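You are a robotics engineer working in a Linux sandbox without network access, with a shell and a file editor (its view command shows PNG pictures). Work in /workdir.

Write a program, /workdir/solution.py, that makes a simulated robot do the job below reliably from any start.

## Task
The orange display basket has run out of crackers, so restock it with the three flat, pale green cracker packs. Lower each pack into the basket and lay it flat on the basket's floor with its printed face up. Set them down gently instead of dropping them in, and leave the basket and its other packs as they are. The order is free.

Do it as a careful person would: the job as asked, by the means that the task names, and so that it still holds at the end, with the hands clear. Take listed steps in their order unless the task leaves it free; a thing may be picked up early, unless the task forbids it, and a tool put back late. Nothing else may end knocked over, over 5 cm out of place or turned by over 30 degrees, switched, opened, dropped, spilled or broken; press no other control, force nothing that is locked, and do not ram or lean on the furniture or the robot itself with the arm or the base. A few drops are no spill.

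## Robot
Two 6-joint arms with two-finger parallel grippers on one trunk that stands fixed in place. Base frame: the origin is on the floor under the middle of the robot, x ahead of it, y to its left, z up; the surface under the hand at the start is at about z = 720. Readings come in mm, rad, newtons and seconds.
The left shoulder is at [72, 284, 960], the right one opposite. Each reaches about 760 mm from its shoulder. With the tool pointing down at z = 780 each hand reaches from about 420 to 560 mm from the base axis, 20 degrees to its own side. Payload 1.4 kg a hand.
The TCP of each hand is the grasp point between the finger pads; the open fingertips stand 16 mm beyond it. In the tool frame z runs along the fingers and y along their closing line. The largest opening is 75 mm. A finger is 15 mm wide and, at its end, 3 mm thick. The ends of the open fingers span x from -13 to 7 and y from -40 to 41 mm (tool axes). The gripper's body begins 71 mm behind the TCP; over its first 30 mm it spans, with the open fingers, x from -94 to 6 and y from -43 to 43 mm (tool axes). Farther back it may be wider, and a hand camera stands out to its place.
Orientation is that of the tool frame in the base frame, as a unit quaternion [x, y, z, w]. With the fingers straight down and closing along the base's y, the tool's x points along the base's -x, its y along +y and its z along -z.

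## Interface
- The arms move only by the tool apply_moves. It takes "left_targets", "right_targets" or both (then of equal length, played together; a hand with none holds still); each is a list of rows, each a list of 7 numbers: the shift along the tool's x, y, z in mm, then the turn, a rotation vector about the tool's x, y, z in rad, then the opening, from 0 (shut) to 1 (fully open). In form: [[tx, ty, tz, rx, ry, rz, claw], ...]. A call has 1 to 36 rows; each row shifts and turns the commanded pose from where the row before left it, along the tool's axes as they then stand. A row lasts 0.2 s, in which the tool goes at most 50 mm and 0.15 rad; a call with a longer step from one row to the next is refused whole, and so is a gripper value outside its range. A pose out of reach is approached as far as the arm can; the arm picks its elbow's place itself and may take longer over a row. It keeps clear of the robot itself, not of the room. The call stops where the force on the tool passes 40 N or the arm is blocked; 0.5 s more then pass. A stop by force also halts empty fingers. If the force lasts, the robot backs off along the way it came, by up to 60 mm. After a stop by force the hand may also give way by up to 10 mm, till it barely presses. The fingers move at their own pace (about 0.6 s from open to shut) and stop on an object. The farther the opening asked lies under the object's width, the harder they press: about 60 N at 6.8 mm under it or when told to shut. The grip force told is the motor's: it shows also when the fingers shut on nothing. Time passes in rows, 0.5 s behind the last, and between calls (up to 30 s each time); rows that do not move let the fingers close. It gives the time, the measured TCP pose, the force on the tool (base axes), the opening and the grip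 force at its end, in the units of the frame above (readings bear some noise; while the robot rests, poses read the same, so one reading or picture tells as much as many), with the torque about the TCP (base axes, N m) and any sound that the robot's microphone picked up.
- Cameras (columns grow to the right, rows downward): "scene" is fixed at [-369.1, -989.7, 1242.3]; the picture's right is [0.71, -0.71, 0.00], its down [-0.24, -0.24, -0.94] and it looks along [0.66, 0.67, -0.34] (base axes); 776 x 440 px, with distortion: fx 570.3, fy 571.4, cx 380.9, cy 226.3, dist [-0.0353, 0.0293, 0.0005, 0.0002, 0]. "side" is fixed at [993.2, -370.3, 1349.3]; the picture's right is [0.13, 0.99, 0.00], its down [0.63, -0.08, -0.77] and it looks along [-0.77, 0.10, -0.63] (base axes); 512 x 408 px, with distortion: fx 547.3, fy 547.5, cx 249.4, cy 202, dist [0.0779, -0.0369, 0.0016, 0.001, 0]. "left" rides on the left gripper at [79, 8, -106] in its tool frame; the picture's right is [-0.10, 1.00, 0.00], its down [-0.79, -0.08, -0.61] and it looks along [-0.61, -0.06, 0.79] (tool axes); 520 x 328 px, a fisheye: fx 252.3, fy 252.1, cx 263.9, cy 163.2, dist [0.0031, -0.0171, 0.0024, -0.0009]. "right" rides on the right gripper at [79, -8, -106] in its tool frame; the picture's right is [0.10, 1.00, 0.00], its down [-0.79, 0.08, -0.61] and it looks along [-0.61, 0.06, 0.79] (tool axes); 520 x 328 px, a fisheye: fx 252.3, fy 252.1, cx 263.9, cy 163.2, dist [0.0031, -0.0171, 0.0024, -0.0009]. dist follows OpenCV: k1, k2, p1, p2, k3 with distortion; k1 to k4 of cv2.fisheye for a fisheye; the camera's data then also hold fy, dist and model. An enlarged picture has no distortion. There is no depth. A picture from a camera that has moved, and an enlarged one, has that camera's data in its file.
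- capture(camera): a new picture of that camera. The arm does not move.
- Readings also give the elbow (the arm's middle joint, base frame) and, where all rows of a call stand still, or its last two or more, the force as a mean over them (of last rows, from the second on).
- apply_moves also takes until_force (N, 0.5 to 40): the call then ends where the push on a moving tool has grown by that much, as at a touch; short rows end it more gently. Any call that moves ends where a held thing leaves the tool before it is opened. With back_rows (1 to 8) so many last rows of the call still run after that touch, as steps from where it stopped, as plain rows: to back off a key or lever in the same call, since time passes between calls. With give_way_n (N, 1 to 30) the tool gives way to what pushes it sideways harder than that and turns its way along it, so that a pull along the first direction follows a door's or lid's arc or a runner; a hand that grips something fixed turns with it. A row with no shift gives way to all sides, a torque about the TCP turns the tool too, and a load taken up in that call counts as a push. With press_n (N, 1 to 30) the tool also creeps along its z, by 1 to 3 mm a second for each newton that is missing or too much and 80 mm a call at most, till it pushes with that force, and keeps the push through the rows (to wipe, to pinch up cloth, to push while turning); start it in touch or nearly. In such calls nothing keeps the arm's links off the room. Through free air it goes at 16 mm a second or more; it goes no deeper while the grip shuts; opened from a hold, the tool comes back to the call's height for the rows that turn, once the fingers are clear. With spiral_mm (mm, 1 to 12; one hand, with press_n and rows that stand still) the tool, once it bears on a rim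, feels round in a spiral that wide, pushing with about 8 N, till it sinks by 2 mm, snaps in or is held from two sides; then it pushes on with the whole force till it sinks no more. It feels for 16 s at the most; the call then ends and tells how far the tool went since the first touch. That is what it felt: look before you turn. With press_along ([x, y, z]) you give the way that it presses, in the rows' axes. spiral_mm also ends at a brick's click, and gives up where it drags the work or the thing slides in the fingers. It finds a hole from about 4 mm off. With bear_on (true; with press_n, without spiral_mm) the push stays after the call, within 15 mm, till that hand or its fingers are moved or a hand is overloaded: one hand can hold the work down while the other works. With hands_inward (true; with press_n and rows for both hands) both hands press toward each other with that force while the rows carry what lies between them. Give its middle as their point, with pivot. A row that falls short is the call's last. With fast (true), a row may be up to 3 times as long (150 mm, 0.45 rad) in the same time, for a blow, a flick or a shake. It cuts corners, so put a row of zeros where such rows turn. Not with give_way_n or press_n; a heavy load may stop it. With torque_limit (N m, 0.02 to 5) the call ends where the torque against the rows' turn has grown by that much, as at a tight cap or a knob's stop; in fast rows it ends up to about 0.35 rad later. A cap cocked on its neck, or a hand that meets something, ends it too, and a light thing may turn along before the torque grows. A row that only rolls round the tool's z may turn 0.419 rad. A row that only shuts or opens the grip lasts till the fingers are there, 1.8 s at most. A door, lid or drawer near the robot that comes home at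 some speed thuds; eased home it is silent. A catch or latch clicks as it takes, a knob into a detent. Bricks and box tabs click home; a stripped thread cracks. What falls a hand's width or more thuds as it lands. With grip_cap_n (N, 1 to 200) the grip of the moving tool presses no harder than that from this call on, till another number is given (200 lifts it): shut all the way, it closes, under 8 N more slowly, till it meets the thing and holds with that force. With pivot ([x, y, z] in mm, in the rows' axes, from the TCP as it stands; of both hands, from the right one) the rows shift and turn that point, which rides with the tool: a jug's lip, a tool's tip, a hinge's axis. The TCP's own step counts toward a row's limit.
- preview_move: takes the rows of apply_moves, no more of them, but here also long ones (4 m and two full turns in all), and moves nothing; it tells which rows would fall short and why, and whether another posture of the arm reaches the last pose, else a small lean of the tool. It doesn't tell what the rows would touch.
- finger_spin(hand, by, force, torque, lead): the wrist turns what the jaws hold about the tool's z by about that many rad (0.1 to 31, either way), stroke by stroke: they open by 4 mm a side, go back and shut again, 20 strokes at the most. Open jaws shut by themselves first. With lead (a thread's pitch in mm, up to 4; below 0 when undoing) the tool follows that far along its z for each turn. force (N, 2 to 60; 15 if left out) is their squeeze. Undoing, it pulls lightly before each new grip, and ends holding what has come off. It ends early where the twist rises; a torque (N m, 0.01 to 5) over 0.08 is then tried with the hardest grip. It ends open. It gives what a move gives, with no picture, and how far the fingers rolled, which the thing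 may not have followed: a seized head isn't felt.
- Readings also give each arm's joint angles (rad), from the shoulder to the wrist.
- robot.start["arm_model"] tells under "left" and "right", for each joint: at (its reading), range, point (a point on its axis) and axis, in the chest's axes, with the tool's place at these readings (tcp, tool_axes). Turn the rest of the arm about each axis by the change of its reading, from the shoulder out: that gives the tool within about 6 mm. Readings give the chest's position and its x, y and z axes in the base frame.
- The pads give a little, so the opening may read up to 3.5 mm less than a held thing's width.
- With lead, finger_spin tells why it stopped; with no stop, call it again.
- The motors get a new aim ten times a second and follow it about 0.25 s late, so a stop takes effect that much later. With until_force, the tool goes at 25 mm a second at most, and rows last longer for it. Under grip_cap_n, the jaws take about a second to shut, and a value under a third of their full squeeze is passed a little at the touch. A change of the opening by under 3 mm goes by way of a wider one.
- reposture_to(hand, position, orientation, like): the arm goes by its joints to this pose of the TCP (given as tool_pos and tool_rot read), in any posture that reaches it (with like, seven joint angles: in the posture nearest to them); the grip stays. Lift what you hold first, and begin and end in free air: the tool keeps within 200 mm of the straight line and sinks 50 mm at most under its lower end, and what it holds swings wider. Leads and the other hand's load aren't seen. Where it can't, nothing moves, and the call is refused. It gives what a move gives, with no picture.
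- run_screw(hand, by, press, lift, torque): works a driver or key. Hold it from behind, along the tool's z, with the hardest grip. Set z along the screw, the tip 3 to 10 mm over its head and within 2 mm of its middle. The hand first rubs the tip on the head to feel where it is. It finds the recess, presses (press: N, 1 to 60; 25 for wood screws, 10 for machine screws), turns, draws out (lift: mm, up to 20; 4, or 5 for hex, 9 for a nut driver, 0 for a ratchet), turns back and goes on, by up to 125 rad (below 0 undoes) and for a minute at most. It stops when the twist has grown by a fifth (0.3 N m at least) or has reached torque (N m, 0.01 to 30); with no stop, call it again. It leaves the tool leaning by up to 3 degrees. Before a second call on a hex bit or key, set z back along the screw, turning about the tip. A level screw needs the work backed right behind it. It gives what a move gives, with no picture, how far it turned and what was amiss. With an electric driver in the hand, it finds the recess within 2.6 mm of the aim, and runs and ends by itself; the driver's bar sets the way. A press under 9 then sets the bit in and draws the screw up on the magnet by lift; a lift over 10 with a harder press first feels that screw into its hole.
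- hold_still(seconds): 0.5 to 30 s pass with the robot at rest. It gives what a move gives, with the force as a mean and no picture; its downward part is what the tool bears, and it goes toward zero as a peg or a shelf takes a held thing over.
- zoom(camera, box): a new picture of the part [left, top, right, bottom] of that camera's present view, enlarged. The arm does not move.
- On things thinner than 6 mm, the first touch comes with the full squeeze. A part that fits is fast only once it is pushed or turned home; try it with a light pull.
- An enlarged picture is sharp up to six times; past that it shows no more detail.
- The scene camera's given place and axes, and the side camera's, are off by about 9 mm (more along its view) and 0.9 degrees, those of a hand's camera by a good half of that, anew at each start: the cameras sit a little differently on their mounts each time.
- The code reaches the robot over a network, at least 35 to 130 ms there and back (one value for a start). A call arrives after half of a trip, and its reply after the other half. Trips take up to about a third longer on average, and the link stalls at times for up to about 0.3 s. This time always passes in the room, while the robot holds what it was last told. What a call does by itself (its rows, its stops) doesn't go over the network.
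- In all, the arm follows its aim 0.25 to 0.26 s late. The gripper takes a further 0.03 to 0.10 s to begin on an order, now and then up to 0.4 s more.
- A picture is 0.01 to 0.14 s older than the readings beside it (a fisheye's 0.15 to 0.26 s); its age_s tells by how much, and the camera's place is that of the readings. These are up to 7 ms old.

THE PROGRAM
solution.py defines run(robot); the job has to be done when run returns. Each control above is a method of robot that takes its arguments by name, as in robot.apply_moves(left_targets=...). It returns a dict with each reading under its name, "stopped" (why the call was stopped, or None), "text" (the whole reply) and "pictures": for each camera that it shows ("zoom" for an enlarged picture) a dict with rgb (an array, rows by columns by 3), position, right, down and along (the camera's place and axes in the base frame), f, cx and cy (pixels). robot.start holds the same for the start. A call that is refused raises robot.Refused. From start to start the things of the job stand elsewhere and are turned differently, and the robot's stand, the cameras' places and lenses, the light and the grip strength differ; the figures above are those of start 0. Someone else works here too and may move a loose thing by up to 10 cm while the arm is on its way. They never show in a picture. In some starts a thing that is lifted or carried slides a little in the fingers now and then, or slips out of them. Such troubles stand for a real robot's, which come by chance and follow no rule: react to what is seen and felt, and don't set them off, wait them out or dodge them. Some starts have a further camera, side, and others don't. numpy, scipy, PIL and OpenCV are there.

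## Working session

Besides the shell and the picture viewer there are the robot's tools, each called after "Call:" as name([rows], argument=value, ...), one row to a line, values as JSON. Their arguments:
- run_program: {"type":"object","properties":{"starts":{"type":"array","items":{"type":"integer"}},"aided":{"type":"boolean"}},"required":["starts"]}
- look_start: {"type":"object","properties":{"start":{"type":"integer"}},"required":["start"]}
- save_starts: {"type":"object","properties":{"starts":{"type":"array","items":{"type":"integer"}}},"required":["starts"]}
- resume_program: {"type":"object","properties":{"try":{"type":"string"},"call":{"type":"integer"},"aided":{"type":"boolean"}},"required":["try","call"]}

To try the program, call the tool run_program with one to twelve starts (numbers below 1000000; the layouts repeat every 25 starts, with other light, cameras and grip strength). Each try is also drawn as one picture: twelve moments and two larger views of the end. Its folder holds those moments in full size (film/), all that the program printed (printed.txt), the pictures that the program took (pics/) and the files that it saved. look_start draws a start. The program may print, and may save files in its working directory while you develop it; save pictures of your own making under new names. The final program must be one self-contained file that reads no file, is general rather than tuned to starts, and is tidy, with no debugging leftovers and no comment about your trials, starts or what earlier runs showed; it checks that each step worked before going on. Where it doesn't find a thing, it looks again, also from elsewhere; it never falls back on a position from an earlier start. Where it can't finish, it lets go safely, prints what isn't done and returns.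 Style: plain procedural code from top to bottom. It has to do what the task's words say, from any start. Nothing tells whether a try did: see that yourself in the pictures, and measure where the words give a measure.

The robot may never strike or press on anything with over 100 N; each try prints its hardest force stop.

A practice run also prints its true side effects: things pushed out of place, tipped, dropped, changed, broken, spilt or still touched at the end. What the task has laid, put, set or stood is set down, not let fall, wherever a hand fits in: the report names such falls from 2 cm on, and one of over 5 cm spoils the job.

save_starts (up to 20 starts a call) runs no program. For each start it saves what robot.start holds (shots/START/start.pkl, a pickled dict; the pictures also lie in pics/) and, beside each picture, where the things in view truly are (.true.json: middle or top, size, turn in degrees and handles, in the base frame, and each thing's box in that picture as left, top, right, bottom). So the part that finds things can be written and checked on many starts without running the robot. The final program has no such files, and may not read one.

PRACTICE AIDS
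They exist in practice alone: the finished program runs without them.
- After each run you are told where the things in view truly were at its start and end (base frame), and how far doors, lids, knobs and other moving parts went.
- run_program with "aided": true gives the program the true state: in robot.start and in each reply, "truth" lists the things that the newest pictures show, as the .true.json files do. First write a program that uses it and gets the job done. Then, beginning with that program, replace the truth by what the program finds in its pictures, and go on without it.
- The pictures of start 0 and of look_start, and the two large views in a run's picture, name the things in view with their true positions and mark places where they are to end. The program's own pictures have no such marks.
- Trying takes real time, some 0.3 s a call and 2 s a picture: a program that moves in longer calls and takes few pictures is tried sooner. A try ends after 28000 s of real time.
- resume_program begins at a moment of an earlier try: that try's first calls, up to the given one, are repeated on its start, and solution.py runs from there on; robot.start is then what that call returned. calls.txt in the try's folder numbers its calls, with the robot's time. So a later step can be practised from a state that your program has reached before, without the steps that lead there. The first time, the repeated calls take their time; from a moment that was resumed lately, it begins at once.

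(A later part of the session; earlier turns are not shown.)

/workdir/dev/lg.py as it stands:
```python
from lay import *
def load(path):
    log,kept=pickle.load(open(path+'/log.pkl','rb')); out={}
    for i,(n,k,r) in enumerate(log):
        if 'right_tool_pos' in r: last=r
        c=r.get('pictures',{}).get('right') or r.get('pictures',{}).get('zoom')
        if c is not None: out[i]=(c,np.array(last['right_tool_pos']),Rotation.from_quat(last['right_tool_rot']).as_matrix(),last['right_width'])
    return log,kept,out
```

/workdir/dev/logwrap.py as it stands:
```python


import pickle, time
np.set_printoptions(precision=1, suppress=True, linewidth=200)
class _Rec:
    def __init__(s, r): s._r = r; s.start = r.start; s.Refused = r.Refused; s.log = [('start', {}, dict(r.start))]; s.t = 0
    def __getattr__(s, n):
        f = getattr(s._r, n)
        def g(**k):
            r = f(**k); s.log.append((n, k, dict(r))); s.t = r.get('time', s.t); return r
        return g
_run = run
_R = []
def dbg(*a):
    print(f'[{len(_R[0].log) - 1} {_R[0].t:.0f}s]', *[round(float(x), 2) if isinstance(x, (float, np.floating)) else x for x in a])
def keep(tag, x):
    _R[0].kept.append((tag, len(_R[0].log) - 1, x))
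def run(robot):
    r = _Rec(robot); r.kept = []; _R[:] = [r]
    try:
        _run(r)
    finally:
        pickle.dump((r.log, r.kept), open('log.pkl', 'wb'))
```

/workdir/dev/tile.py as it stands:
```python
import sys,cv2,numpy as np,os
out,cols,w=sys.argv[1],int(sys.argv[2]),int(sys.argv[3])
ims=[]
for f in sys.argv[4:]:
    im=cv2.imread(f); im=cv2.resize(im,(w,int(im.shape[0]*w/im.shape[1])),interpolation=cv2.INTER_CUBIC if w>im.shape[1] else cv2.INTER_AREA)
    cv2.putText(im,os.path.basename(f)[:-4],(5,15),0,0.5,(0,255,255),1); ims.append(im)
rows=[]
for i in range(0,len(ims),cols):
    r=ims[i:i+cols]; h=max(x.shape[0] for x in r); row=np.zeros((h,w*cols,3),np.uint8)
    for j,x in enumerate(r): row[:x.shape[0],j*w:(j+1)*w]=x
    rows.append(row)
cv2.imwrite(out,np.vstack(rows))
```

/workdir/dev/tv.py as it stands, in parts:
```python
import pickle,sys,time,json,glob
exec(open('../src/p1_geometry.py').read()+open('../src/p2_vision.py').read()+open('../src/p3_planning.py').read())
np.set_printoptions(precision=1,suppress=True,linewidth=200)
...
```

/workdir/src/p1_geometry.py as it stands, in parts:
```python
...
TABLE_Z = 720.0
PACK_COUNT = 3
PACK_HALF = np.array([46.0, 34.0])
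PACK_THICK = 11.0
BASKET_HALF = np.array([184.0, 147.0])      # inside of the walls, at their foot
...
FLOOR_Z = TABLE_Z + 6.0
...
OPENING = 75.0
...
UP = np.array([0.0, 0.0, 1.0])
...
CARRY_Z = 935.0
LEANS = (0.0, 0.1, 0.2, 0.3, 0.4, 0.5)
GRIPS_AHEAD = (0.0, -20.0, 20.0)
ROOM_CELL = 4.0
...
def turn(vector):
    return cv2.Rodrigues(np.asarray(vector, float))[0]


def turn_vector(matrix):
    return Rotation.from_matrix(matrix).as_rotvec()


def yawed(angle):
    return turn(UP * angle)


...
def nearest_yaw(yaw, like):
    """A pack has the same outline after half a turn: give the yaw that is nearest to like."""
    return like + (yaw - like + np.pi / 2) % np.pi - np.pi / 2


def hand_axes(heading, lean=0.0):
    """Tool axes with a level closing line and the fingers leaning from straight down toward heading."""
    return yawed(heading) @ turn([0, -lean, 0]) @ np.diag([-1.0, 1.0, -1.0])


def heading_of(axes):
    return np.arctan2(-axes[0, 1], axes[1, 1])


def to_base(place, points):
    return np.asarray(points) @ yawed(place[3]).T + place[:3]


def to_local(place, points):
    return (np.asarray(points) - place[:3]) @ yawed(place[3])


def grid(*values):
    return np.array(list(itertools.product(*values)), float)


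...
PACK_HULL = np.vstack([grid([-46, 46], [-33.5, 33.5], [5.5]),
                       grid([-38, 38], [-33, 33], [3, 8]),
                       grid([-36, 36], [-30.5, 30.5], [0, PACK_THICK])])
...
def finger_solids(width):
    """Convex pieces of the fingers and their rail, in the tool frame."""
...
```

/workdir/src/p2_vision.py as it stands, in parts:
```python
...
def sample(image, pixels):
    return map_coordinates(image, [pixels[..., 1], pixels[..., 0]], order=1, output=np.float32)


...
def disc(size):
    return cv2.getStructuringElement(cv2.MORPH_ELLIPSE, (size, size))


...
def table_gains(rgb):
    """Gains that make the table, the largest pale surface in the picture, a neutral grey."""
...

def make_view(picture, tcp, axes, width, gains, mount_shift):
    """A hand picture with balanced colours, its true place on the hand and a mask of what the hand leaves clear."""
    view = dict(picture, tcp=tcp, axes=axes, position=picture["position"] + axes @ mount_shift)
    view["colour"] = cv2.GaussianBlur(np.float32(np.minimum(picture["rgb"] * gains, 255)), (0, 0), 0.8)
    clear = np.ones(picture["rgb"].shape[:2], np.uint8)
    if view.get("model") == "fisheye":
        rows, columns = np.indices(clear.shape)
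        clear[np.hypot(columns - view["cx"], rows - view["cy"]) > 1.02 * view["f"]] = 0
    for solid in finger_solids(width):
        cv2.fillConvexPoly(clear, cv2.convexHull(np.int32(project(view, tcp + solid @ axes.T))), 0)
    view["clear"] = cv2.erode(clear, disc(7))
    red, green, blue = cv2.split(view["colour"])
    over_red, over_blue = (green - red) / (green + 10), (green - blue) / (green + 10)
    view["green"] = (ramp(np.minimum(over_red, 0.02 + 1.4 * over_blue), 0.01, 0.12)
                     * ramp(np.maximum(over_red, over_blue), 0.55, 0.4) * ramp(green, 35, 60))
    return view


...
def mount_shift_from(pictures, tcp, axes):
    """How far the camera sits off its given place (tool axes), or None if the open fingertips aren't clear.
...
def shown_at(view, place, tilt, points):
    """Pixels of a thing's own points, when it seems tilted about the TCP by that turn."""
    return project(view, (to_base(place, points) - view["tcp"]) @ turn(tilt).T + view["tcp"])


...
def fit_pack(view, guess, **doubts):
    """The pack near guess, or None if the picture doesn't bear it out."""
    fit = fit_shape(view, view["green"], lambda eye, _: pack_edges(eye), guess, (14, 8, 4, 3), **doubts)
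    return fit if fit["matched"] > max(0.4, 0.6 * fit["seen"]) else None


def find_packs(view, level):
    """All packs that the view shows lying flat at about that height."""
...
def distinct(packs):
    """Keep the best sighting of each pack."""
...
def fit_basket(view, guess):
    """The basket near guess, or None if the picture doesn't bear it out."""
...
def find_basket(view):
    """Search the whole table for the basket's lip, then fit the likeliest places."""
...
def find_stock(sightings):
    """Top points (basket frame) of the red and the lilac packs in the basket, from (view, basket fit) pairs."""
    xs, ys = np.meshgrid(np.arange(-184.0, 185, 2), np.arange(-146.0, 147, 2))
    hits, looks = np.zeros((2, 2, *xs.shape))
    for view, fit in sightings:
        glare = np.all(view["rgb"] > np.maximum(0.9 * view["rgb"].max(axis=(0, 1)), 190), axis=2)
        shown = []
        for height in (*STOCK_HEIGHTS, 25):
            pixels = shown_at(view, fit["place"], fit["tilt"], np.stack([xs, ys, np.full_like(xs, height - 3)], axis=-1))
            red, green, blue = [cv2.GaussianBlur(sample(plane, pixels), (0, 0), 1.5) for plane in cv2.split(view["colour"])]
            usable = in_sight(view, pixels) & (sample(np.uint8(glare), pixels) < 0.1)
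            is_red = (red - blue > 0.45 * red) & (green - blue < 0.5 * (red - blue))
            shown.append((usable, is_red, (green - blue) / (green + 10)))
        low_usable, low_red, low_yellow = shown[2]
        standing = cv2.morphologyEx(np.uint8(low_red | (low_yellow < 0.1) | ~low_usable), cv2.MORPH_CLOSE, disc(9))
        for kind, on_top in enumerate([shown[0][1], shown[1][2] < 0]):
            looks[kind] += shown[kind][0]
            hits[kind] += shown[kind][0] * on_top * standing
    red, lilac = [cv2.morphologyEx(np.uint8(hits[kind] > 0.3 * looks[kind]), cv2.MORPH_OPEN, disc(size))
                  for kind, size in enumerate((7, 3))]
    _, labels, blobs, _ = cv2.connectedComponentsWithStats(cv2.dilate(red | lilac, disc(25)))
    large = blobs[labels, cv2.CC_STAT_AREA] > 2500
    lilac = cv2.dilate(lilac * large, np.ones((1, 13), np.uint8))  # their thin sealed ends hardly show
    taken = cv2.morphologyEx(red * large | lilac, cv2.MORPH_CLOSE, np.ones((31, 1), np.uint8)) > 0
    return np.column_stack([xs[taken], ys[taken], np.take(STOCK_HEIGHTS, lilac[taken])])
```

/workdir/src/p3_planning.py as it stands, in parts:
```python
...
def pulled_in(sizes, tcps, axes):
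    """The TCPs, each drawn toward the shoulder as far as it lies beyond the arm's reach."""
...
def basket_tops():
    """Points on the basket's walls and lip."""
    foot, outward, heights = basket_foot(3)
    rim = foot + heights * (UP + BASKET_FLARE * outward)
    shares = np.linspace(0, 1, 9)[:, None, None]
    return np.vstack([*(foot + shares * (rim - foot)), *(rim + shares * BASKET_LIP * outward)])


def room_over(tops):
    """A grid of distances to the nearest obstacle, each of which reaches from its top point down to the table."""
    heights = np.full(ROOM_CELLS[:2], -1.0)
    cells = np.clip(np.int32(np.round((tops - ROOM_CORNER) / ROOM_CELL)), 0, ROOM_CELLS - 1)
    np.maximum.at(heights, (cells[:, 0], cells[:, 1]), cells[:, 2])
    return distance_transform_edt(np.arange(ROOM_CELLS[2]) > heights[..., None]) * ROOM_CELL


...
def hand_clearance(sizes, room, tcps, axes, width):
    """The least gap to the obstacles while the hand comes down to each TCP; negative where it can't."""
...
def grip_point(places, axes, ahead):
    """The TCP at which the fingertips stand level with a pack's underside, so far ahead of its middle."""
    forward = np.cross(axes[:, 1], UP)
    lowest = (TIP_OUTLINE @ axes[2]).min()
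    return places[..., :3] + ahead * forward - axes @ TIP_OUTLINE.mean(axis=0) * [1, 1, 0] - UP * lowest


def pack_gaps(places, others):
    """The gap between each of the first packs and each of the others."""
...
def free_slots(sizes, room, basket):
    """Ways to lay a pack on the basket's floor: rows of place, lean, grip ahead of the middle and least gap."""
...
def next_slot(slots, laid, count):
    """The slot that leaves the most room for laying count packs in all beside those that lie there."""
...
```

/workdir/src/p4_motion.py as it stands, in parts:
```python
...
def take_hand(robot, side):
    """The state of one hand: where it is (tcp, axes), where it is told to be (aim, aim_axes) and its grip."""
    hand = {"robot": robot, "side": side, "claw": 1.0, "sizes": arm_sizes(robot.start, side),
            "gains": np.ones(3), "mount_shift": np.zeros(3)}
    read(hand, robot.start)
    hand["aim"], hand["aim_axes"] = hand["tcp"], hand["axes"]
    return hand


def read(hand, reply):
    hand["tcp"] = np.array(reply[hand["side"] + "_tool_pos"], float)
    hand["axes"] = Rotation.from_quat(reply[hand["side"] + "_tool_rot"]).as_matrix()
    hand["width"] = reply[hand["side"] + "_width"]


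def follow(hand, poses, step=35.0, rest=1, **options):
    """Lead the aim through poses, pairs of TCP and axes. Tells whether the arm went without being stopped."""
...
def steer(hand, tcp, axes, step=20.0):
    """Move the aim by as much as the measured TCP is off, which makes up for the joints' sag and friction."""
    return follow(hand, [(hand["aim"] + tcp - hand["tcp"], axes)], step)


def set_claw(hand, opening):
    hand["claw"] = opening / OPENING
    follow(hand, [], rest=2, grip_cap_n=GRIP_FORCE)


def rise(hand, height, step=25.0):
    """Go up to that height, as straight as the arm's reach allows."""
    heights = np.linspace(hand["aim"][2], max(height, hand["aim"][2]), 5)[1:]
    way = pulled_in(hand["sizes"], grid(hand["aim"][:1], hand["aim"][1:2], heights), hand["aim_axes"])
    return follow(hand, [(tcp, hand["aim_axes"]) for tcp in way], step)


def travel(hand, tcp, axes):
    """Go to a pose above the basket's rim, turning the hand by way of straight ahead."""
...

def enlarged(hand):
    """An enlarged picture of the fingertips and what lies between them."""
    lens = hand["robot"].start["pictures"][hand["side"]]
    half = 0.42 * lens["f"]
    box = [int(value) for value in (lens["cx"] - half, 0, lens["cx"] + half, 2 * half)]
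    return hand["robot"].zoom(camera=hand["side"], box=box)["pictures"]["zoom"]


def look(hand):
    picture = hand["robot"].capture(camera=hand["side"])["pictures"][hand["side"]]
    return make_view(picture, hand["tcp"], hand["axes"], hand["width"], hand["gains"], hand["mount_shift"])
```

View /workdir/dev/a.png

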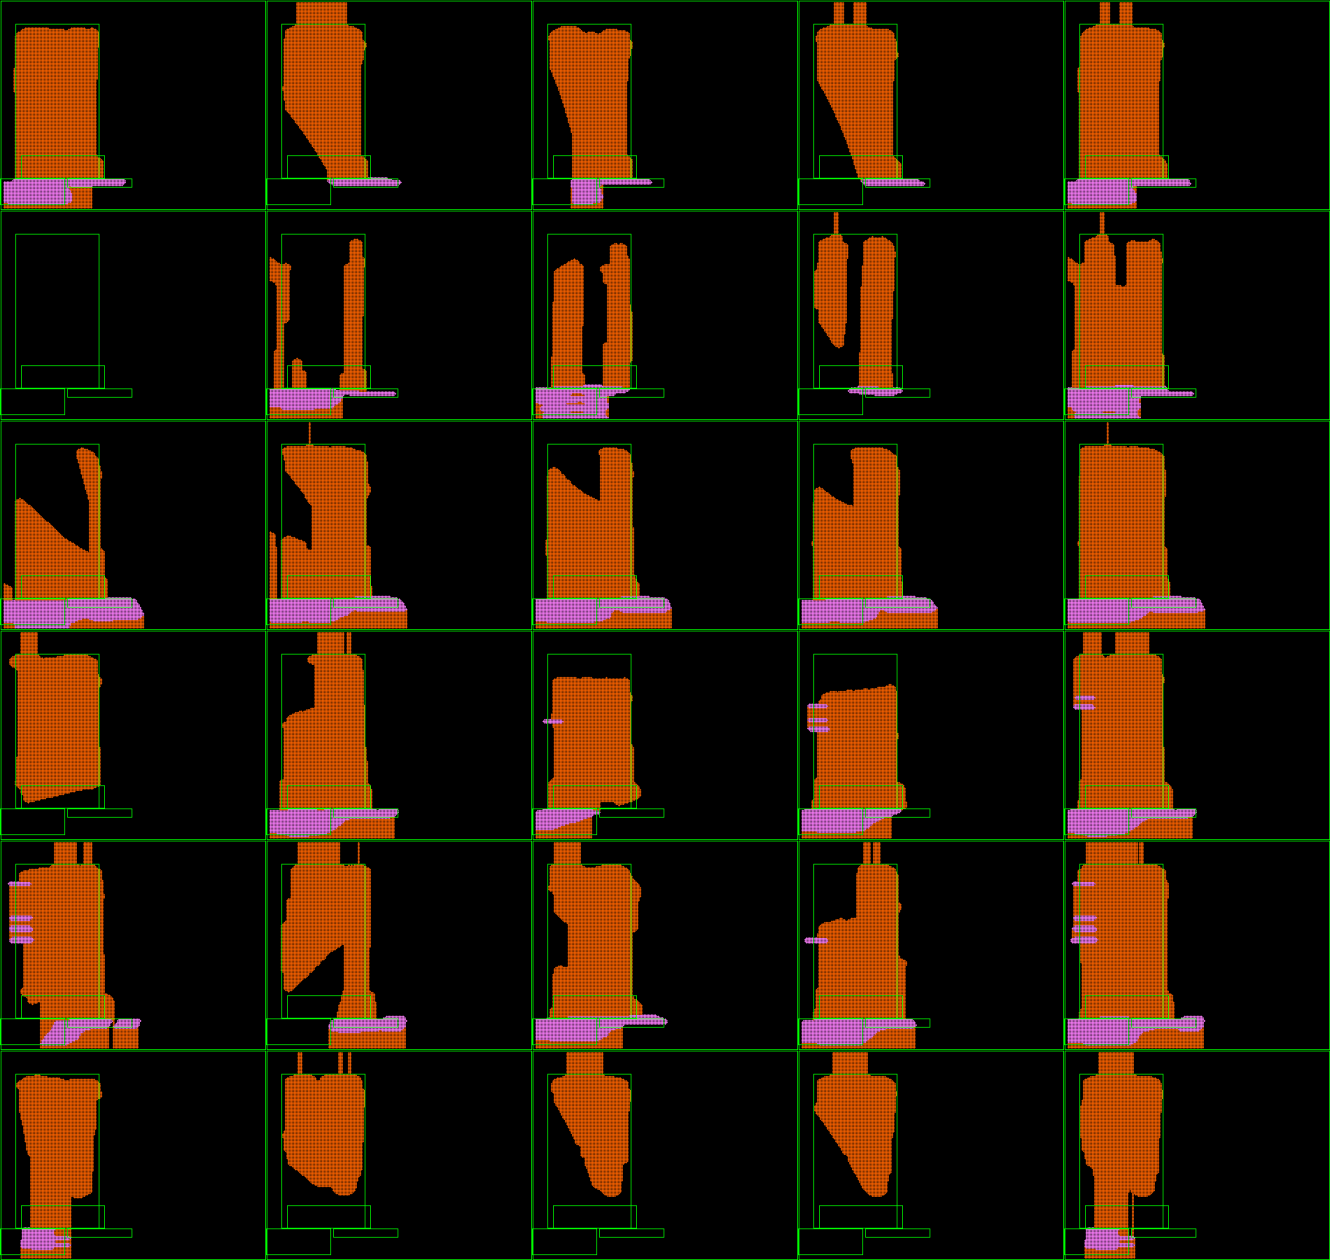

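```bash
cd /workdir && python3 - <<'E'
s=open('src/p2_vision.py').read()
s=s.replace('''    view["colour"] = cv2.GaussianBlur(np.float32(np.minimum(picture["rgb"] * gains, 255)), (0, 0), 0.8)
''','''    ceiling = np.where(picture["rgb"].max(axis=2, keepdims=True) < 250, np.inf, 255)  # glare stays white
    view["colour"] = cv2.GaussianBlur(np.float32(np.minimum(picture["rgb"] * gains, ceiling)), (0, 0), 0.8)
''')
s=s.replace('''    red, lilac = [cv2.morphologyEx(np.uint8(hits[kind] > 0.3 * looks[kind]), cv2.MORPH_OPEN, disc(size))
                  for kind, size in enumerate((7, 3))]
''','''    red, lilac = np.uint8(hits > 0.3 * looks)
    red = cv2.morphologyEx(cv2.morphologyEx(red, cv2.MORPH_CLOSE, disc(3)), cv2.MORPH_OPEN, disc(7))
    lilac = cv2.morphologyEx(lilac, cv2.MORPH_OPEN, disc(3))
''').replace('disc(25))','disc(37))').replace('> 2500','> 3500')
s=s.replace('''    return fit if fit["matched"] > max(0.4, 0.6 * fit["seen"]) else None
''','''    face = shown_at(view, fit["place"], fit["tilt"], grid(range(-40, 41, 4), range(-28, 29, 4), [PACK_THICK]))
    red, green, _ = [np.median(sample(plane, face)) for plane in cv2.split(view["colour"])]
    pale = red >= 0.77 * green
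    return fit if pale and fit["matched"] > max(0.4, 0.6 * fit["seen"]) else None
''')
s=s.replace('def make_view(picture, tcp, axes, width, gains, mount_shift):','def make_view(picture, tcp, axes, width, gains, mount_shift, held=()):').replace('for solid in finger_solids(width):','for solid in [*finger_solids(width), *held]:')
open('src/p2_vision.py','w').write(s)

s=open('src/p3_planning.py').read()
s+='''

def outside_packs(points, packs):
    """How far each point lies outside the nearest of the packs, seen from above."""
    gaps = [np.max(np.abs(to_local(pack, points)[..., :2]) - PACK_HALF, axis=-1) for pack in packs]
    return np.min([np.full(np.shape(points)[:-1], 99.0), *gaps], axis=0)


def grip_margins(sizes, room, places, others, lean, ahead):
    """The room to spare in gripping a pack at each of the places, whose yaw is the hand's heading."""
    axes = hand_axes(places[0, 3], lean)
    fingers = places[:, None, :3] + grid(ahead + np.array([-12, 0, 14]), [-42, 42], [0]) @ yawed(places[0, 3]).T
    return np.minimum(hand_clearance(sizes, room, grip_point(places, axes, ahead), axes, OPENING) - 16,
                      outside_packs(fingers, others).min(axis=1) - 5)


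def both_ways(place):
    """A pack's place with either end taken as its front."""
    return [np.array([*place[:3], nearest_yaw(place[3], like)]) for like in (-np.pi / 2, np.pi / 2)]


def plan_grip(sizes, room, pack, others, lean, ahead):
    """The pack's place, with the yaw at which the hand can grip it; None if there is none."""
    ways = [way for way in both_ways(pack) if grip_margins(sizes, room, way[None], others, lean, ahead)[0] > 0]
    return min(ways, key=lambda way: abs(way[3]), default=None)


def plan_slide(sizes, room, pack, others, lean, ahead):
    """How to slide a pack to where it can be gripped: heading, lean, fingertips' offset and shift; or None."""
    shifts = grid(np.arange(-300, 101, 15), np.arange(-180, 121, 15), [0])
    shifts = shifts[np.argsort(np.linalg.norm(shifts, axis=1))]
    ends = pack[:3] + shifts
    good = (ends[:, 0] >= min(pack[0], SAFE_CORNER[0])) & (ends[:, 1] >= min(pack[1], SAFE_CORNER[1]))
    good &= np.any([np.all([grip_margins(sizes, room, way + np.pad(shifts + error, [(0, 0), (0, 1)]), others, lean, ahead) > 0
                            for error in ([0, 0, 0], [35, 0, 0], [0, 18, 0], [-10, -10, 0])], axis=0)
                    for way in both_ways(pack)], axis=0)
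    for share in np.linspace(0, 1, 9):
        passing = pack + np.pad(shifts * share, [(0, 0), (0, 1)])
        good &= np.all(pack_gaps(passing, others) >= np.minimum(pack_gaps(pack[None], others) - 2, 6), axis=1)
    bearing = np.arctan2(*(pack[:2] - sizes["base"][:2])[::-1])
    for back, swing, tip_lean in itertools.product((0, 12, 20), (0, 0.4, -0.4, 0.8, -0.8, 1.2, 1.6), SLIDE_LEANS):
        axes = hand_axes(bearing + swing, tip_lean)
        press = grip_point(pack, axes, -back) + UP * PACK_THICK
        free = good.copy()
        for share in (0, 0.3, 0.6, 1):
            free[free] = hand_clearance(sizes, room, press + share * shifts[free], axes, SLIDE_OPENING) > 16
        if free.any():
            return bearing + swing, tip_lean, -back, shifts[np.argmax(free)]
    return None
'''
open('src/p3_planning.py','w').write(s)
s=open('src/p1_geometry.py').read()
s=s.replace('GRIPS_AHEAD =','SLIDE_LEANS = (0.3, 0.45, 0.55, 0.65, 0.75, 0.1)\nSLIDE_OPENING = 30.0\nSAFE_CORNER = np.array([460.0, -540.0])\nGRIPS_AHEAD =')
open('src/p1_geometry.py','w').write(s)
s=open('src/p4_motion.py').read()
s=s.replace('"mount_shift": np.zeros(3)}','"mount_shift": np.zeros(3), "held": []}').replace('hand["gains"], hand["mount_shift"])','hand["gains"], hand["mount_shift"], hand["held"])')
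s=s.replace('''def enlarged(hand):''','''def sink(hand, tcp, axes):
    """Come down to a pose in stages. Tells whether nothing was in the way."""
    for height in np.linspace(hand["tcp"][2], tcp[2], int(abs(hand["tcp"][2] - tcp[2]) / 45) + 2)[1:]:
        stage = pulled_in(hand["sizes"], [*tcp[:2], height], axes)
        if not steer(hand, stage, axes) or np.linalg.norm(hand["tcp"] - hand["aim"]) > 22:
            return False
    return True


def touch_down(hand, ground, axes):
    """Lower the TCP in small steps toward ground until the hand bears lightly on something near that height."""
    heights = [hand["tcp"][2]]
    while len(heights) < 25 and heights[-1] > ground[2] - 20:
        drift = (ground - hand["tcp"]) * [0.7, 0.7, 0]
        if not follow(hand, [(hand["aim"] + drift - 3.5 * UP, axes)], rest=0):
            return False
        heights.append(hand["tcp"][2])
        dbg('    td', (hand["tcp"] - ground) @ yawed(heading_of(axes)), hand["tcp"] - hand["aim"])
        if len(heights) > 3 and heights[-4] - heights[-1] < 2:
            return abs(heights[-1] - ground[2]) < 14
    return False


def lift_off(hand):
    """Draw the fingertips straight up, against the sideways jump of the joints as they reverse."""
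    start = hand["tcp"]
    for _ in range(12):
        follow(hand, [(hand["aim"] + (start - hand["tcp"]) * [1, 1, 0] + 6 * UP, hand["aim_axes"])], rest=0)
        dbg('    up', (hand["tcp"] - start) @ yawed(heading_of(hand['axes'])))
        if hand["tcp"][2] > start[2] + PACK_THICK:
            break
    rise(hand, hand["aim"][2] + 35)


def enlarged(hand):''')
open('src/p4_motion.py','w').write(s)
E
cat > src/p5_job.py <<'E'


# ---------------------------------------------------------------- the job

TABLE_VIEWS = [(320, -440, 990, 0.0, 0.0), (430, -440, 970, 0.0, 0.15), (230, -420, 990, 0.0, -0.1),
               (330, -560, 970, -0.6, 0.1), (530, -380, 945, 0.0, 0.35)]
BASKET_VIEWS = [(390, -100, 975, 0.0, 0.1), (300, -100, 990, 0.0, 0.0), (450, -200, 950, 1.3, 0.1), (330, 0, 960, 0.6, 0.2)]


def look_from(hand, x, y, z, heading, lean):
    travel(hand, np.array([x, y, z], float), hand_axes(heading, lean))
    return look(hand)


def calibrate(hand):
    """Learn the camera's colour cast from the table, and how it sits on the hand from the fingertips."""
    pictures = []
    for pose in TABLE_VIEWS:
        hand["gains"] = table_gains(look_from(hand, *pose)["rgb"])
        pictures.append(enlarged(hand))
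        shift = mount_shift_from(pictures, hand["tcp"], hand["axes"])
        if len(pictures) > 1 and shift is not None:
            hand["mount_shift"] = shift
            keep('cal', (hand['gains'], shift)); dbg('cal', hand['gains'] * 100, shift)
            return True
    return False


def locate_basket(hand):
    for pose in BASKET_VIEWS:
        view = look_from(hand, *pose)
        fit = find_basket(view)
        if fit:
            return view, fit
    return None


def view_basket(hand, basket, heading):
    """Look down into the basket from one side. Gives the view and the basket's fit, if it is there."""
    x, y, _ = basket[:3] + yawed(heading) @ [-60, 0, 0]
    view = look_from(hand, x, y, CARRY_Z + 10, heading, 0.05)
    return view, fit_basket(view, basket)


def packs_in_basket(view, fit):
    """Places, in the basket's frame, of the packs that the view shows in it."""
    places = [in_basket_frame(fit["place"], pack["place"]) for pack in find_packs(view, FLOOR_Z)]
    return [place for place in places if np.all(np.abs(place[:2]) < BASKET_HALF)]


def in_basket_frame(basket, place):
    return np.array([*to_local(basket, place[:3]), place[3] - basket[3]])


def in_base_frame(basket, places):
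    places = np.reshape(places, (-1, 4))
    return np.column_stack([to_base(basket, places[:, :3]), places[:, 3] + basket[3]])


def survey_table(hand, basket, wanted):
    """Places of the packs outside the basket, nearest first. Looks from elsewhere while some are missing."""
    packs = []
    for pose in TABLE_VIEWS:
        seen = find_packs(look_from(hand, *pose), TABLE_Z)
        packs = distinct(packs + [fit for fit in seen if np.any(np.abs(to_local(basket, fit["place"][:3])[:2]) > BASKET_HALF)])
        if sum(fit["matched"] > 0.65 for fit in packs) >= wanted:
            break
    return np.reshape(sorted([*fit["place"][:2], TABLE_Z, fit["place"][3]] for fit in packs), (-1, 4))


def home_in(hand, place, pose_for, heights):
    """Come down over a pack, finding it anew at each height. Gives its last fit, or None if it is gone."""
    fit = {"place": place, "tilt": np.zeros(3)}
    tcp, axes = pose_for(fit)
    if not travel(hand, np.array([*tcp[:2], CARRY_Z]), axes):
        return None
    for height in heights:
        if not sink(hand, tcp + UP * height, axes):
            return None
        fit = fit_pack(look(hand), fit["place"])
        dbg('  home', height, fit and (fit['place'][:3], np.degrees(fit['place'][3:]), np.degrees(fit['tilt'][:2]), round(float(fit['matched']), 2), (pose_for(fit)[0] - hand['tcp']) @ yawed(heading_of(axes))))
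        if not fit or np.linalg.norm(fit["place"][:2] - place[:2]) > 35:
            return None
        tcp, axes = pose_for(fit)
    return fit


def slide(hand, place, heading, lean, ahead, shift):
    """Set the fingertips on a pack and draw it over the table."""
    def pose_for(fit):
        axes = hand_axes(heading, lean)
        return grip_point(fit["place"], axes, ahead) + UP * PACK_THICK, turn(fit["tilt"]) @ axes

    fit = home_in(hand, place, pose_for, (100, 45, 18))
    if fit:
        tcp, axes = pose_for(fit)
        set_claw(hand, SLIDE_OPENING)
        if touch_down(hand, tcp, axes):
            n = int(np.linalg.norm(shift) / 30) + 1
            for _ in range(n):
                follow(hand, [(hand["aim"] + shift / n, axes)], step=12, rest=0)
                dbg('    slide', hand['tcp'], hand['tcp'] - hand['aim'], _R[0].log[-1][2]['right_force'])
        lift_off(hand)
        set_claw(hand, OPENING)


def holding(hand):
    return abs(hand["width"] - 2 * PACK_HALF[1] + 1.5) < 4.5


def pick(hand, place, lean, ahead):
    """Grip a pack by its long sides and lift it. Tells whether it is in the hand."""
    def pose_for(fit):
        axes = hand_axes(fit["place"][3], lean)
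        return grip_point(fit["place"], axes, ahead), turn(fit["tilt"]) @ axes

    fit = home_in(hand, place, pose_for, (110, 55, 30))
    if not fit:
        return False
    tcp, axes = pose_for(fit)
    down = touch_down(hand, tcp, axes)
    fit = fit_pack(look(hand), fit["place"])
    off = (pose_for(fit)[0] - hand["tcp"]) @ yawed(heading_of(axes)) if fit else None
    dbg('  down', down, off, fit and np.degrees(turn_vector(hand['axes'].T @ pose_for(fit)[1])))
    if down and fit and np.all(np.abs(off) < [10, 5, 7]):
        set_claw(hand, 0)
        dbg('  grip', hand['width'])
        if not holding(hand):
            set_claw(hand, OPENING)
    lift_off(hand)
    return holding(hand)


def check_hold(hand, lean, ahead):
    """The pack's fit in the hand."""
    level = hand["axes"] @ hand_axes(0, lean).T
    offset = grip_point(np.zeros(3), hand_axes(0, lean), ahead)
    hand["held"] = []
    view = look(hand)
    view = dict(view, tcp=np.zeros(3), position=(view["position"] - hand["tcp"]) @ level,
                **{key: view[key] @ level for key in ("right", "down", "along")})
    fit = fit_pack(view, [*-offset, 0.0], tilt_doubt=0.15)
    dbg('  hold', hand['width'], fit and (fit['place'][:3] + offset, np.degrees(fit['place'][3:]), np.degrees(fit['tilt'][:2]), round(float(fit['matched']), 2)))
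    hand["held"] = [(PACK_HULL * 1.1 - offset) @ hand_axes(0, lean)]
    return fit


def lay(hand, basket, slot, lean, ahead):
    """Lower the held pack onto a place (basket frame) on the basket's floor, and let go."""
    fit = {"place": basket, "tilt": np.zeros(3)}

    def pose_for(fit):
        place = in_base_frame(fit["place"], slot)[0]
        axes = hand_axes(place[3], lean)
        return grip_point(place, axes, ahead), turn(fit["tilt"]) @ axes

    check_hold(hand, lean, ahead)
    tcp, axes = pose_for(fit)
    travel(hand, np.array([*tcp[:2], CARRY_Z]), axes)
    check_hold(hand, lean, ahead)
    for height in (140, 85, 25):
        if not holding(hand):
            return False
        new = fit_basket(look(hand), fit["place"])
        keep('laybasket', (new, hand['held']))
        dbg('  basket', new and (new['place'][:3], np.degrees(new['place'][3:]), np.degrees(new['tilt'][:2]), np.array([new['seen'], new['matched'], new['overlap']]) * 100, pose_for(new)[0] - tcp))
        fit = new or fit
        tcp, axes = pose_for(fit)
        if not sink(hand, tcp + UP * height, axes):
            dbg('  blocked')
    down = touch_down(hand, tcp, axes)
    dbg('  floor', down, hand['tcp'] - tcp)
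    set_claw(hand, OPENING)
    hand["held"] = []
    lift_off(hand)
    return True


def run(robot):
    left = take_hand(robot, "left")
    rise(left, 1000)
    travel(left, np.array([300.0, 300.0, 1000.0]), hand_axes(0))

    hand = take_hand(robot, "right")
    sizes = hand["sizes"]
    calibrate(hand)
    sightings = [locate_basket(hand)]
    sightings += [view_basket(hand, sightings[0][1]["place"], heading) for heading in (-1.0, 1.4)]
    sightings = [(view, fit) for view, fit in sightings if fit]
    stock = find_stock(sightings)
    keep('stock', stock)
    basket = np.array([*sightings[0][1]["place"][:2], TABLE_Z, sightings[0][1]["place"][3]])
    laid = []
    for _ in range(10):
        room = room_over(to_base(basket, np.vstack([basket_tops(), stock])))
        slot = next_slot(free_slots(sizes, room, basket), in_base_frame(basket, laid), PACK_COUNT - len(laid))
        lean, ahead = slot[4:6]
        dbg('slot', in_basket_frame(basket, slot), slot)
        packs = survey_table(hand, basket, PACK_COUNT - len(laid))
        dbg('packs', packs.ravel())
        choices = [(pack, np.delete(packs, i, axis=0)) for i, pack in enumerate(packs)]
        grips = [plan_grip(sizes, room, pack, others, lean, ahead) for pack, others in choices]
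        grips = [grip for grip in grips if grip is not None]
        if grips:
            if pick(hand, grips[0], lean, ahead):
                keep('slot', in_basket_frame(basket, slot))
                lay(hand, basket, in_basket_frame(basket, slot), lean, ahead)
                view, fit = view_basket(hand, basket, np.clip(heading_of(hand["axes"]), -1, 1.4))
                laid = packs_in_basket(view, fit)
                dbg('laid', np.ravel(laid))
            set_claw(hand, OPENING)
            hand["held"] = []
        else:
            for pack, others in choices:
                plan = plan_slide(sizes, room, pack, others, lean, ahead)
                dbg('slide plan', pack, plan)
                if plan:
                    slide(hand, pack, *plan)
                    break
        if len(laid) == PACK_COUNT or not len(packs):
            break
E
cat > dev/mk.sh <<'E'
cd /workdir; cat src/p[1-5]*.py dev/logwrap.py > solution.py; python3 -m py_compile solution.py; rm -rf __pycache__
E
sh dev/mk.sh
```

```text
(no output)
```

Call:
run_program(starts=[14], aided=true)

```text
start 14: the program ran to its end; ended at 283 s after 232 calls; force stops 0; side effects: none; picture: runs/007_start14/film.png
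truly, at the start (base frame, mm): cracker pack middle [455.0, -516.0, 725.0], turned 111.0 degrees; orange display basket top [535.0, -78.0, 726.0], turned 177.0 degrees; cracker pack middle [440.0, -369.0, 725.0], turned 30.0 degrees; cracker pack middle [708.0, -364.0, 725.0], turned 108.0 degrees; display basket middle [535.0, -84.0, 802.0], turned 177.0 degrees; crisp bag middle [455.0, 209.0, 741.0], turned -89.0 degrees; tea biscuit pack middle [589.0, 31.0, 759.0], turned 177.0 degrees; sandwich biscuit pack middle [637.0, -2.0, 753.0], turned 176.0 degrees; sandwich biscuit pack middle [644.0, -65.0, 753.0], turned 176.0 degrees; sandwich biscuit pack middle [643.0, -80.0, 753.0], turned 176.0 degrees; sandwich biscuit pack middle [642.0, 13.0, 753.0], turned 176.0 degrees; sandwich biscuit pack middle [647.0, -34.0, 753.0], turned 176.0 degrees; sandwich biscuit pack middle [649.0, -49.0, 753.0], turned 176.0 degrees; sandwich biscuit pack middle [650.0, -18.0, 753.0], turned 176.0 degrees; sandwich biscuit pack middle [646.0, -96.0, 753.0], turned 176.0 degrees; sandwich biscuit pack middle [643.0, -127.0, 753.0], turned 176.0 degrees
truly, at the end (base frame, mm): cracker pack middle [417.0, -52.0, 731.0], turned -91.0 degrees; orange display basket top [535.0, -78.0, 726.0], turned 177.0 degrees; cracker pack middle [509.0, -59.0, 731.0], turned 88.0 degrees; cracker pack middle [708.0, -364.0, 725.0], turned 108.0 degrees; spray bottle middle [825.0, -395.0, 855.0], turned 70.0 degrees; spray bottle trigger middle [812.0, -429.0, 945.0], turned to -0.0 degrees (shut 0.0, open 20.0); sandwich biscuit pack middle [639.0, -189.0, 753.0], turned 176.0 degrees; sandwich biscuit pack middle [637.0, -174.0, 753.0], turned 176.0 degrees; sandwich biscuit pack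 middle [640.0, -158.0, 753.0], turned 176.0 degrees; kitchen scale tare button middle [846.0, -495.0, 739.0], slid to -0.0 (shut 0.0, open 2.0); sandwich biscuit pack middle [643.0, -143.0, 753.0], turned 176.0 degrees; kitchen scale middle [760.0, -550.0, 729.0], turned 90.0 degrees; sandwich biscuit pack middle [643.0, -127.0, 753.0], turned 176.0 degrees; sandwich biscuit pack middle [646.0, -112.0, 753.0], turned 176.0 degrees; sandwich biscuit pack middle [646.0, -96.0, 753.0], turned 176.0 degrees; sponge middle [950.0, -250.0, 736.0]
truly, parts that move: basket lid turns from 0 (shut) to 180 (open) degrees: 180 at the start, 180 to 180 on the way, 180 at the end; spray bottle trigger turns from 0 (shut) to 20 (open) degrees: -0 at the start, -0 to -0 on the way, -0 at the end; kitchen scale tare button slides from 0 (shut) to 2 (open) mm: -0 at the start, -0 to -0 on the way, -0 at the end
]     td [-0.7  1.4  5.9] [-2.3 -0.4  5. ]
[164 174s]     td [-0.   0.4  5.6] [-2.3 -0.3  8.2]
[165 174s]     td [ 0.4 -1.3  5. ] [-0.9  0.2 11.1]
[166 175s]     td [ 0.4 -1.5  5. ] [ 0.2  0.5 14.6]
[166 175s]   floor True [1.5 0.5 5. ]
[168 177s]     up [-0.9  1.1 -1.1]
[169 178s]     up [-1.6  3.3  0.3]
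[170 179s]     up [ 0.7 -1.   7.7]
[171 179s]     up [-0.2  1.2  8. ]
[172 180s]     up [-1.1  2.  12. ]
[176 186s] laid [ 13.8 -22.7  -4.8  -1.6 124.3 -27.1  -5.4  -1.6]
[177 187s] slot [33.8 77.9  6.   3.1] [ 499.4 -153.6  726.     6.3    0.1    0.    20.3]
[179 191s] packs [ 714.8 -349.4  720.     1.9]
[179 191s] slide plan [ 714.8 -349.4  720.     1.9] (np.float64(-0.0754837228664485), 0.75, 0, array([-195.,  -75.,    0.]))
[184 199s]   home 100 None
[184 199s] slot [33.8 77.9  6.   3.1] [ 499.4 -153.6  726.     6.3    0.1    0.    20.3]
[187 206s] packs [ 717.  -349.2  720.     1.9]
[187 206s] slide plan [ 717.  -349.2  720.     1.9] (np.float64(-0.07490906206946242), 0.75, 0, array([-195.,  -75.,    0.]))
[192 213s]   home 100 None
[192 213s] slot [33.8 77.9  6.   3.1] [ 499.4 -153.6  726.     6.3    0.1    0.    20.3]
[195 220s] packs [ 717.1 -349.6  720.     1.9]
[195 220s] slide plan [ 717.1 -349.6  720.     1.9] (np.float64(-0.07544227898417835), 0.75, 0, array([-195.,  -75.,    0.]))
[200 227s]   home 100 None
[200 227s] slot [33.8 77.9  6.   3.1] [ 499.4 -153.6  726.     6.3    0.1    0.    20.3]
[203 233s] packs [ 715.5 -349.8  720.     1.9]
[203 233s] slide plan [ 715.5 -349.8  720.     1.9] (np.float64(-0.07593729448289849), 0.75, 0, array([-195.,  -75.,    0.]))
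[208 241s]   home 100 None
[208 241s] slot [33.8 77.9  6.   3.1] [ 499.4 -153.6  726.     6.3    0.1    0.    20.3]
[211 248s] packs [ 716.  -348.6  720.     1.9]
[211 248s] slide plan [ 716.  -348.6  720.     1.9] (np.float64(-0.07407703403947194), 0.75, 0, array([-195.,  -75.,    0.]))
[216 255s]   home 100 None
[216 255s] slot [33.8 77.9  6.   3.1] [ 499.4 -153.6  726.     6.3    0.1    0.    20.3]
[219 262s] packs [ 716.5 -347.5  720.     1.9]
[219 262s] slide plan [ 716.5 -347.5  720.     1.9] (np.float64(-0.07242186691104124), 0.75, 0, array([-195.,  -75.,    0.]))
[224 269s]   home 100 None
[224 269s] slot [33.8 77.9  6.   3.1] [ 499.4 -153.6  726.     6.3    0.1    0.    20.3]
[227 276s] packs [ 716.1 -348.7  720.     1.9]
[227 276s] slide plan [ 716.1 -348.7  720.     1.9] (np.float64(-0.07430650723100102), 0.75, 0, array([-195.,  -75.,    0.]))
[232 283s]   home 100 None
```

```bash
cd /workdir && head -140 runs/007_start14/printed.txt | sed 's/array//g; s/  */ /g' | cut -c1-150 | head -90; ls runs/007_start14/pics/*.png | xargs -n1 basename | tr '\n' ' '; python3 dev/tile.py dev/a.png 4 400 $(ls runs/007_start14/pics/*right.png | sed -n '8,17p;28,33p')
```

```text
[8 9s] cal [100. 107.1 121.7] [ 1.4 2.3 -4.7]
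[14 22s] slot [117.5 -36.5 6. 4.7] [414.7 -40. 726. 7.9 0.2 0. 16.4]
[16 26s] packs [ 438.6 -368.4 720. 0.6 462. -508.6 720. 2. 715.4 -347.8 720. 1.9]
[21 33s] home 110 (([ 452.7, -519.3, 719.2]), ([-66.6]), ([-1.2, -1.1]), 1.0, ([ 6.2, -13. , -108.6]))
[24 36s] home 55 (([ 452.7, -521.2, 720.1]), ([-66.5]), ([-1.6, -1.4]), 1.0, ([ 1.6, -1.2, -55.6]))
[26 37s] home 30 (([ 452.8, -521.6, 720.1]), ([-66.6]), ([-1.8, -1.5]), 1.0, ([ 0.3, 0.5, -28.6]))
[27 38s] td [-0.3 -0.6 25. ] [2.8 0. 5. ]
[28 38s] td [-0.3 -0.7 21.3] [2.3 0. 4.8]
[29 39s] td [-0.2 -0.4 18.4] [2. 0.1 5.4]
[30 40s] td [ 0.2 -0.3 15.4] [ 2. -0.2 5.9]
[31 41s] td [ 0.5 -0.2 11. ] [ 2.1 -0.7 5. ]
[32 42s] td [0.5 0.4 8.1] [ 2.6 -0.8 5.6]
[33 42s] td [0.2 0.2 4.8] [ 2.7 -0.9 5.8]
[34 43s] td [0.7 0.5 2.1] [ 3.3 -1.3 6.6]
[35 44s] td [0.9 0.4 1.9] [ 3.9 -1.8 9.9]
[36 45s] td [0.8 0.5 1.8] [ 4.5 -2.2 13.3]
[37 45s] td [0.8 0.5 1.6] [ 5. -2.6 16.6]
[38 45s] down True [ 0.1 -0.3 -2.7] [0.6 0.3 0.1]
[39 47s] grip 66.6
[40 48s] up [0.1 0.1 0.5]
[41 49s] up [ 0.2 -0.1 1.2]
[42 50s] up [-0.7 0.7 1.3]
[43 50s] up [-4.4 -2.9 2.6]
[44 51s] up [-3.3 -2.6 6.8]
[45 52s] up [ 1.1 0.6 14.1]
[47 54s] hold 66.6 (([ 0. , -0.7, -2. ]), ([-0.6]), ([-0. , 0.7]), 0.69)
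[50 62s] hold 66.6 (([ 1. , 1.8, -3.5]), ([-0.2]), ([-0.1, 0.9]), 0.62)
[51 62s] basket (([533.3, -66.3, 717.9]), ([179.7]), ([ 1.4, -0.7]), ([28.9, 15.5, 66.7]), ([ 1.3, 10.8, -2.1]))
[54 64s] basket (([535.1, -67.4, 719.1]), ([180.2]), ([ 1.3, -0.3]), ([25.8, 14. , 64.1]), ([ 1.5, -2. , 1.2]))
[57 67s] basket (([538.4, -77.1, 720.5]), ([181.9]), ([1.6, 0. ]), ([25.5, 15.2, 48.7]), ([ 2.4, -13.3, 1.5]))
[60 70s] td [ 0.5 -0.8 22.7] [0.9 1.7 5.7]
[61 71s] td [-0.8 -0. 19. ] [0.8 0.7 5.5]
[62 72s] td [-0.6 0.1 14.7] [0.7 0.3 4.7]
[63 72s] td [-0.4 -0.1 11.2] [0.8 0.1 4.7]
[64 73s] td [-0.2 -0.6 8.3] [1.4 0.1 5.3]
[65 74s] td [ 0.4 -0.8 4.7] [2.1 0.6 5.2]
[66 74s] td [-0. 0.4 1.3] [1.4 0.4 5.3]
[67 75s] td [-0.2 0.2 1.2] [1.4 0.2 8.7]
[68 76s] td [-0.2 0.1 0.9] [ 1.4 0. 11.9]
[69 77s] td [-0. -0.3 -0.4] [ 1.7 0.1 14.1]
[69 77s] floor True [ 0.3 -0. -0.4]
[71 79s] up [0. 0. 0.4]
[72 80s] up [-0. -0.3 0.7]
[73 80s] up [-0.1 -0.4 1.2]
[74 81s] up [-2.6 3.7 2.9]
[75 82s] up [-2.1 4.5 7.5]
[76 83s] up [ 0.7 -1. 14.6]
[80 89s] laid [119.4 -29.3 -3.8 -1.6]
[81 90s] slot [ 30.9 -30.4 6. 4.7] [501.3 -45.3 726. 7.9 0.3 0. 21.4]
[83 94s] packs [ 439.1 -368. 720. 0.6 715.8 -349.1 720. 1.9]
[83 94s] slide plan [ 439.1 -368. 720. 0.6] (np.float64(-0.17771968316229914), 0.3, 0, ([ 0., -30., 0.]))
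[88 100s] home 100 (([ 444. , -372.2, 720.5]), ([33.3]), ([ 0.8, -1.2]), 0.99, ([ 5.2, -3.9, -99.9]))
[91 103s] home 45 (([ 443.9, -373.6, 721.7]), ([33.]), ([ 1.4, -0.6]), 0.99, ([ -0.2, -1.1, -44. ]))
[93 104s] home 18 (([ 442.8, -373.2, 721. ]), ([33.3]), ([ 1.7, -1.3]), 0.94, ([ -0.3, 0.4, -17.6]))
[95 109s] td [ 0.7 -0.3 13.8] [ 1.6 -1.2 3.3]
[96 110s] td [ 0.8 0.2 11.3] [ 2.2 -1. 4.3]
[97 110s] td [-0.3 -0.1 8.2] [ 1.7 -1.1 4.7]
[98 111s] td [-0.3 -0.3 3.6] [ 1.4 -1.3 3.6]
[99 112s] td [ 0.1 -0.2 1.1] [ 1.6 -1.4 4.6]
[100 113s] td [ 0.1 -0.1 0.6] [ 1.7 -1.5 7.6]
[101 113s] td [-0.1 -0.3 0.1] [ 1.5 -1.7 10.6]
[102 114s] td [ 0. -0.3 -0.2] [ 1.5 -2. 13.8]
[103 115s] slide [ 440.2 -381.4 748.7] [ 5.5 3.9 14.2] [-3.3, 3.1, 7.9]
[104 116s] slide [ 443.8 -396.8 748.7] [ 9.1 3.5 14.2] [-2.7, 3.4, 7.4]
[105 117s] up [0.1 0. 0.5]
[106 118s] up [ 0. -0.1 1.1]
[107 118s] up [-5.1 -0.8 1.7]
[108 119s] up [-7.3 -1.1 4.5]
[109 120s] up [ 1.5 -1.9 12.6]
[111 123s] slot [ 30.9 -30.4 6. 4.7] [501.3 -45.3 726. 7.9 0.3 0. 21.4]
[114 128s] packs [ 443.4 -392.4 720. 0.6 715. -348.8 720. 1.9]
[119 134s] home 110 (([ 444. , -389.4, 720.5]), ([33.2]), ([-0.2, -3. ]), 0.99, ([ 1.9, 2. , -109.8]))
[122 137s] home 55 (([ 446.4, -390.9, 720.3]), ([33.2]), ([ 1. , -2.1]), 0.95, ([ 0.9, -2.1, -55.9]))
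[124 138s] home 30 (([ 447. , -391.9, 719.9]), ([33.1]), ([ 1.6, -1.8]), 0.93, ([ 0.2, -5. , -28.7]))
[125 139s] td [-0.1 3.1 23.4] [-1.6 0. 1.8]
[126 140s] td [-1.7 1.6 19.6] [-3.3 -0.3 1.5]
[127 140s] td [-0.8 0.6 16.7] [-3.6 -0.3 2.1]
[128 141s] td [-0.5 0.3 12.6] [-3.9 -0.5 1.5]
[129 142s] td [0.6 0.5 9.2] [-3.6 0.3 1.6]
[130 143s] td [-0.1 -0.3 6. ] [-3.5 -0.2 1.9]
[131 144s] td [ 0.7 -1.4 3.1] [-2.2 -0.9 2.5]
[132 144s] td [ 1.3 -1.1 2.3] [-0.9 -0.9 5.2]
[133 145s] td [ 0.9 -1.7 2.1] [ 0.3 -1.7 8.5]
[134 146s] td [ 1.1 -1.6 1.9] [ 1.6 -2.1 11.8]
[135 146s] down True [-1.4 2.1 -2.5] [-0.1 -0.2 -0.2]
[136 148s] grip 66.5
[137 148s] up [-0.1 -0.3 0.5]
[138 149s] up [-0.1 -0.4 1.1]
[139 150s] up [-2.9 3.2 1.9]
[140 151s] up [-4.8 7.2 4.7]
000_left.png 000_right.png 000_scene.png 000_side.png 005_right.png 006_zoom.png 008_right.png 009_zoom.png 012_right.png 014_right.png 017_right.png 019_right.png 025_right.png 029_right.png 031_right.png 044_right.png 055_right.png 059_right.png 060_right.png 063_right.png 067_right.png 093_right.png 097_right.png 103_right.png 107_right.png 109_right.png 134_right.png 139_right.png 143_right.png 145_right.png 157_right.png 166_right.png 170_right.png 171_right.png 174_right.png 177_right.png 203_right.png 206_right.png 212_right.png 215_right.png 221_right.png 224_right.png 230_right.png 233_right.png 239_right.png 242_right.png 248_right.png 251_right.png 257_right.png 260_right.png 266_right.png 
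```

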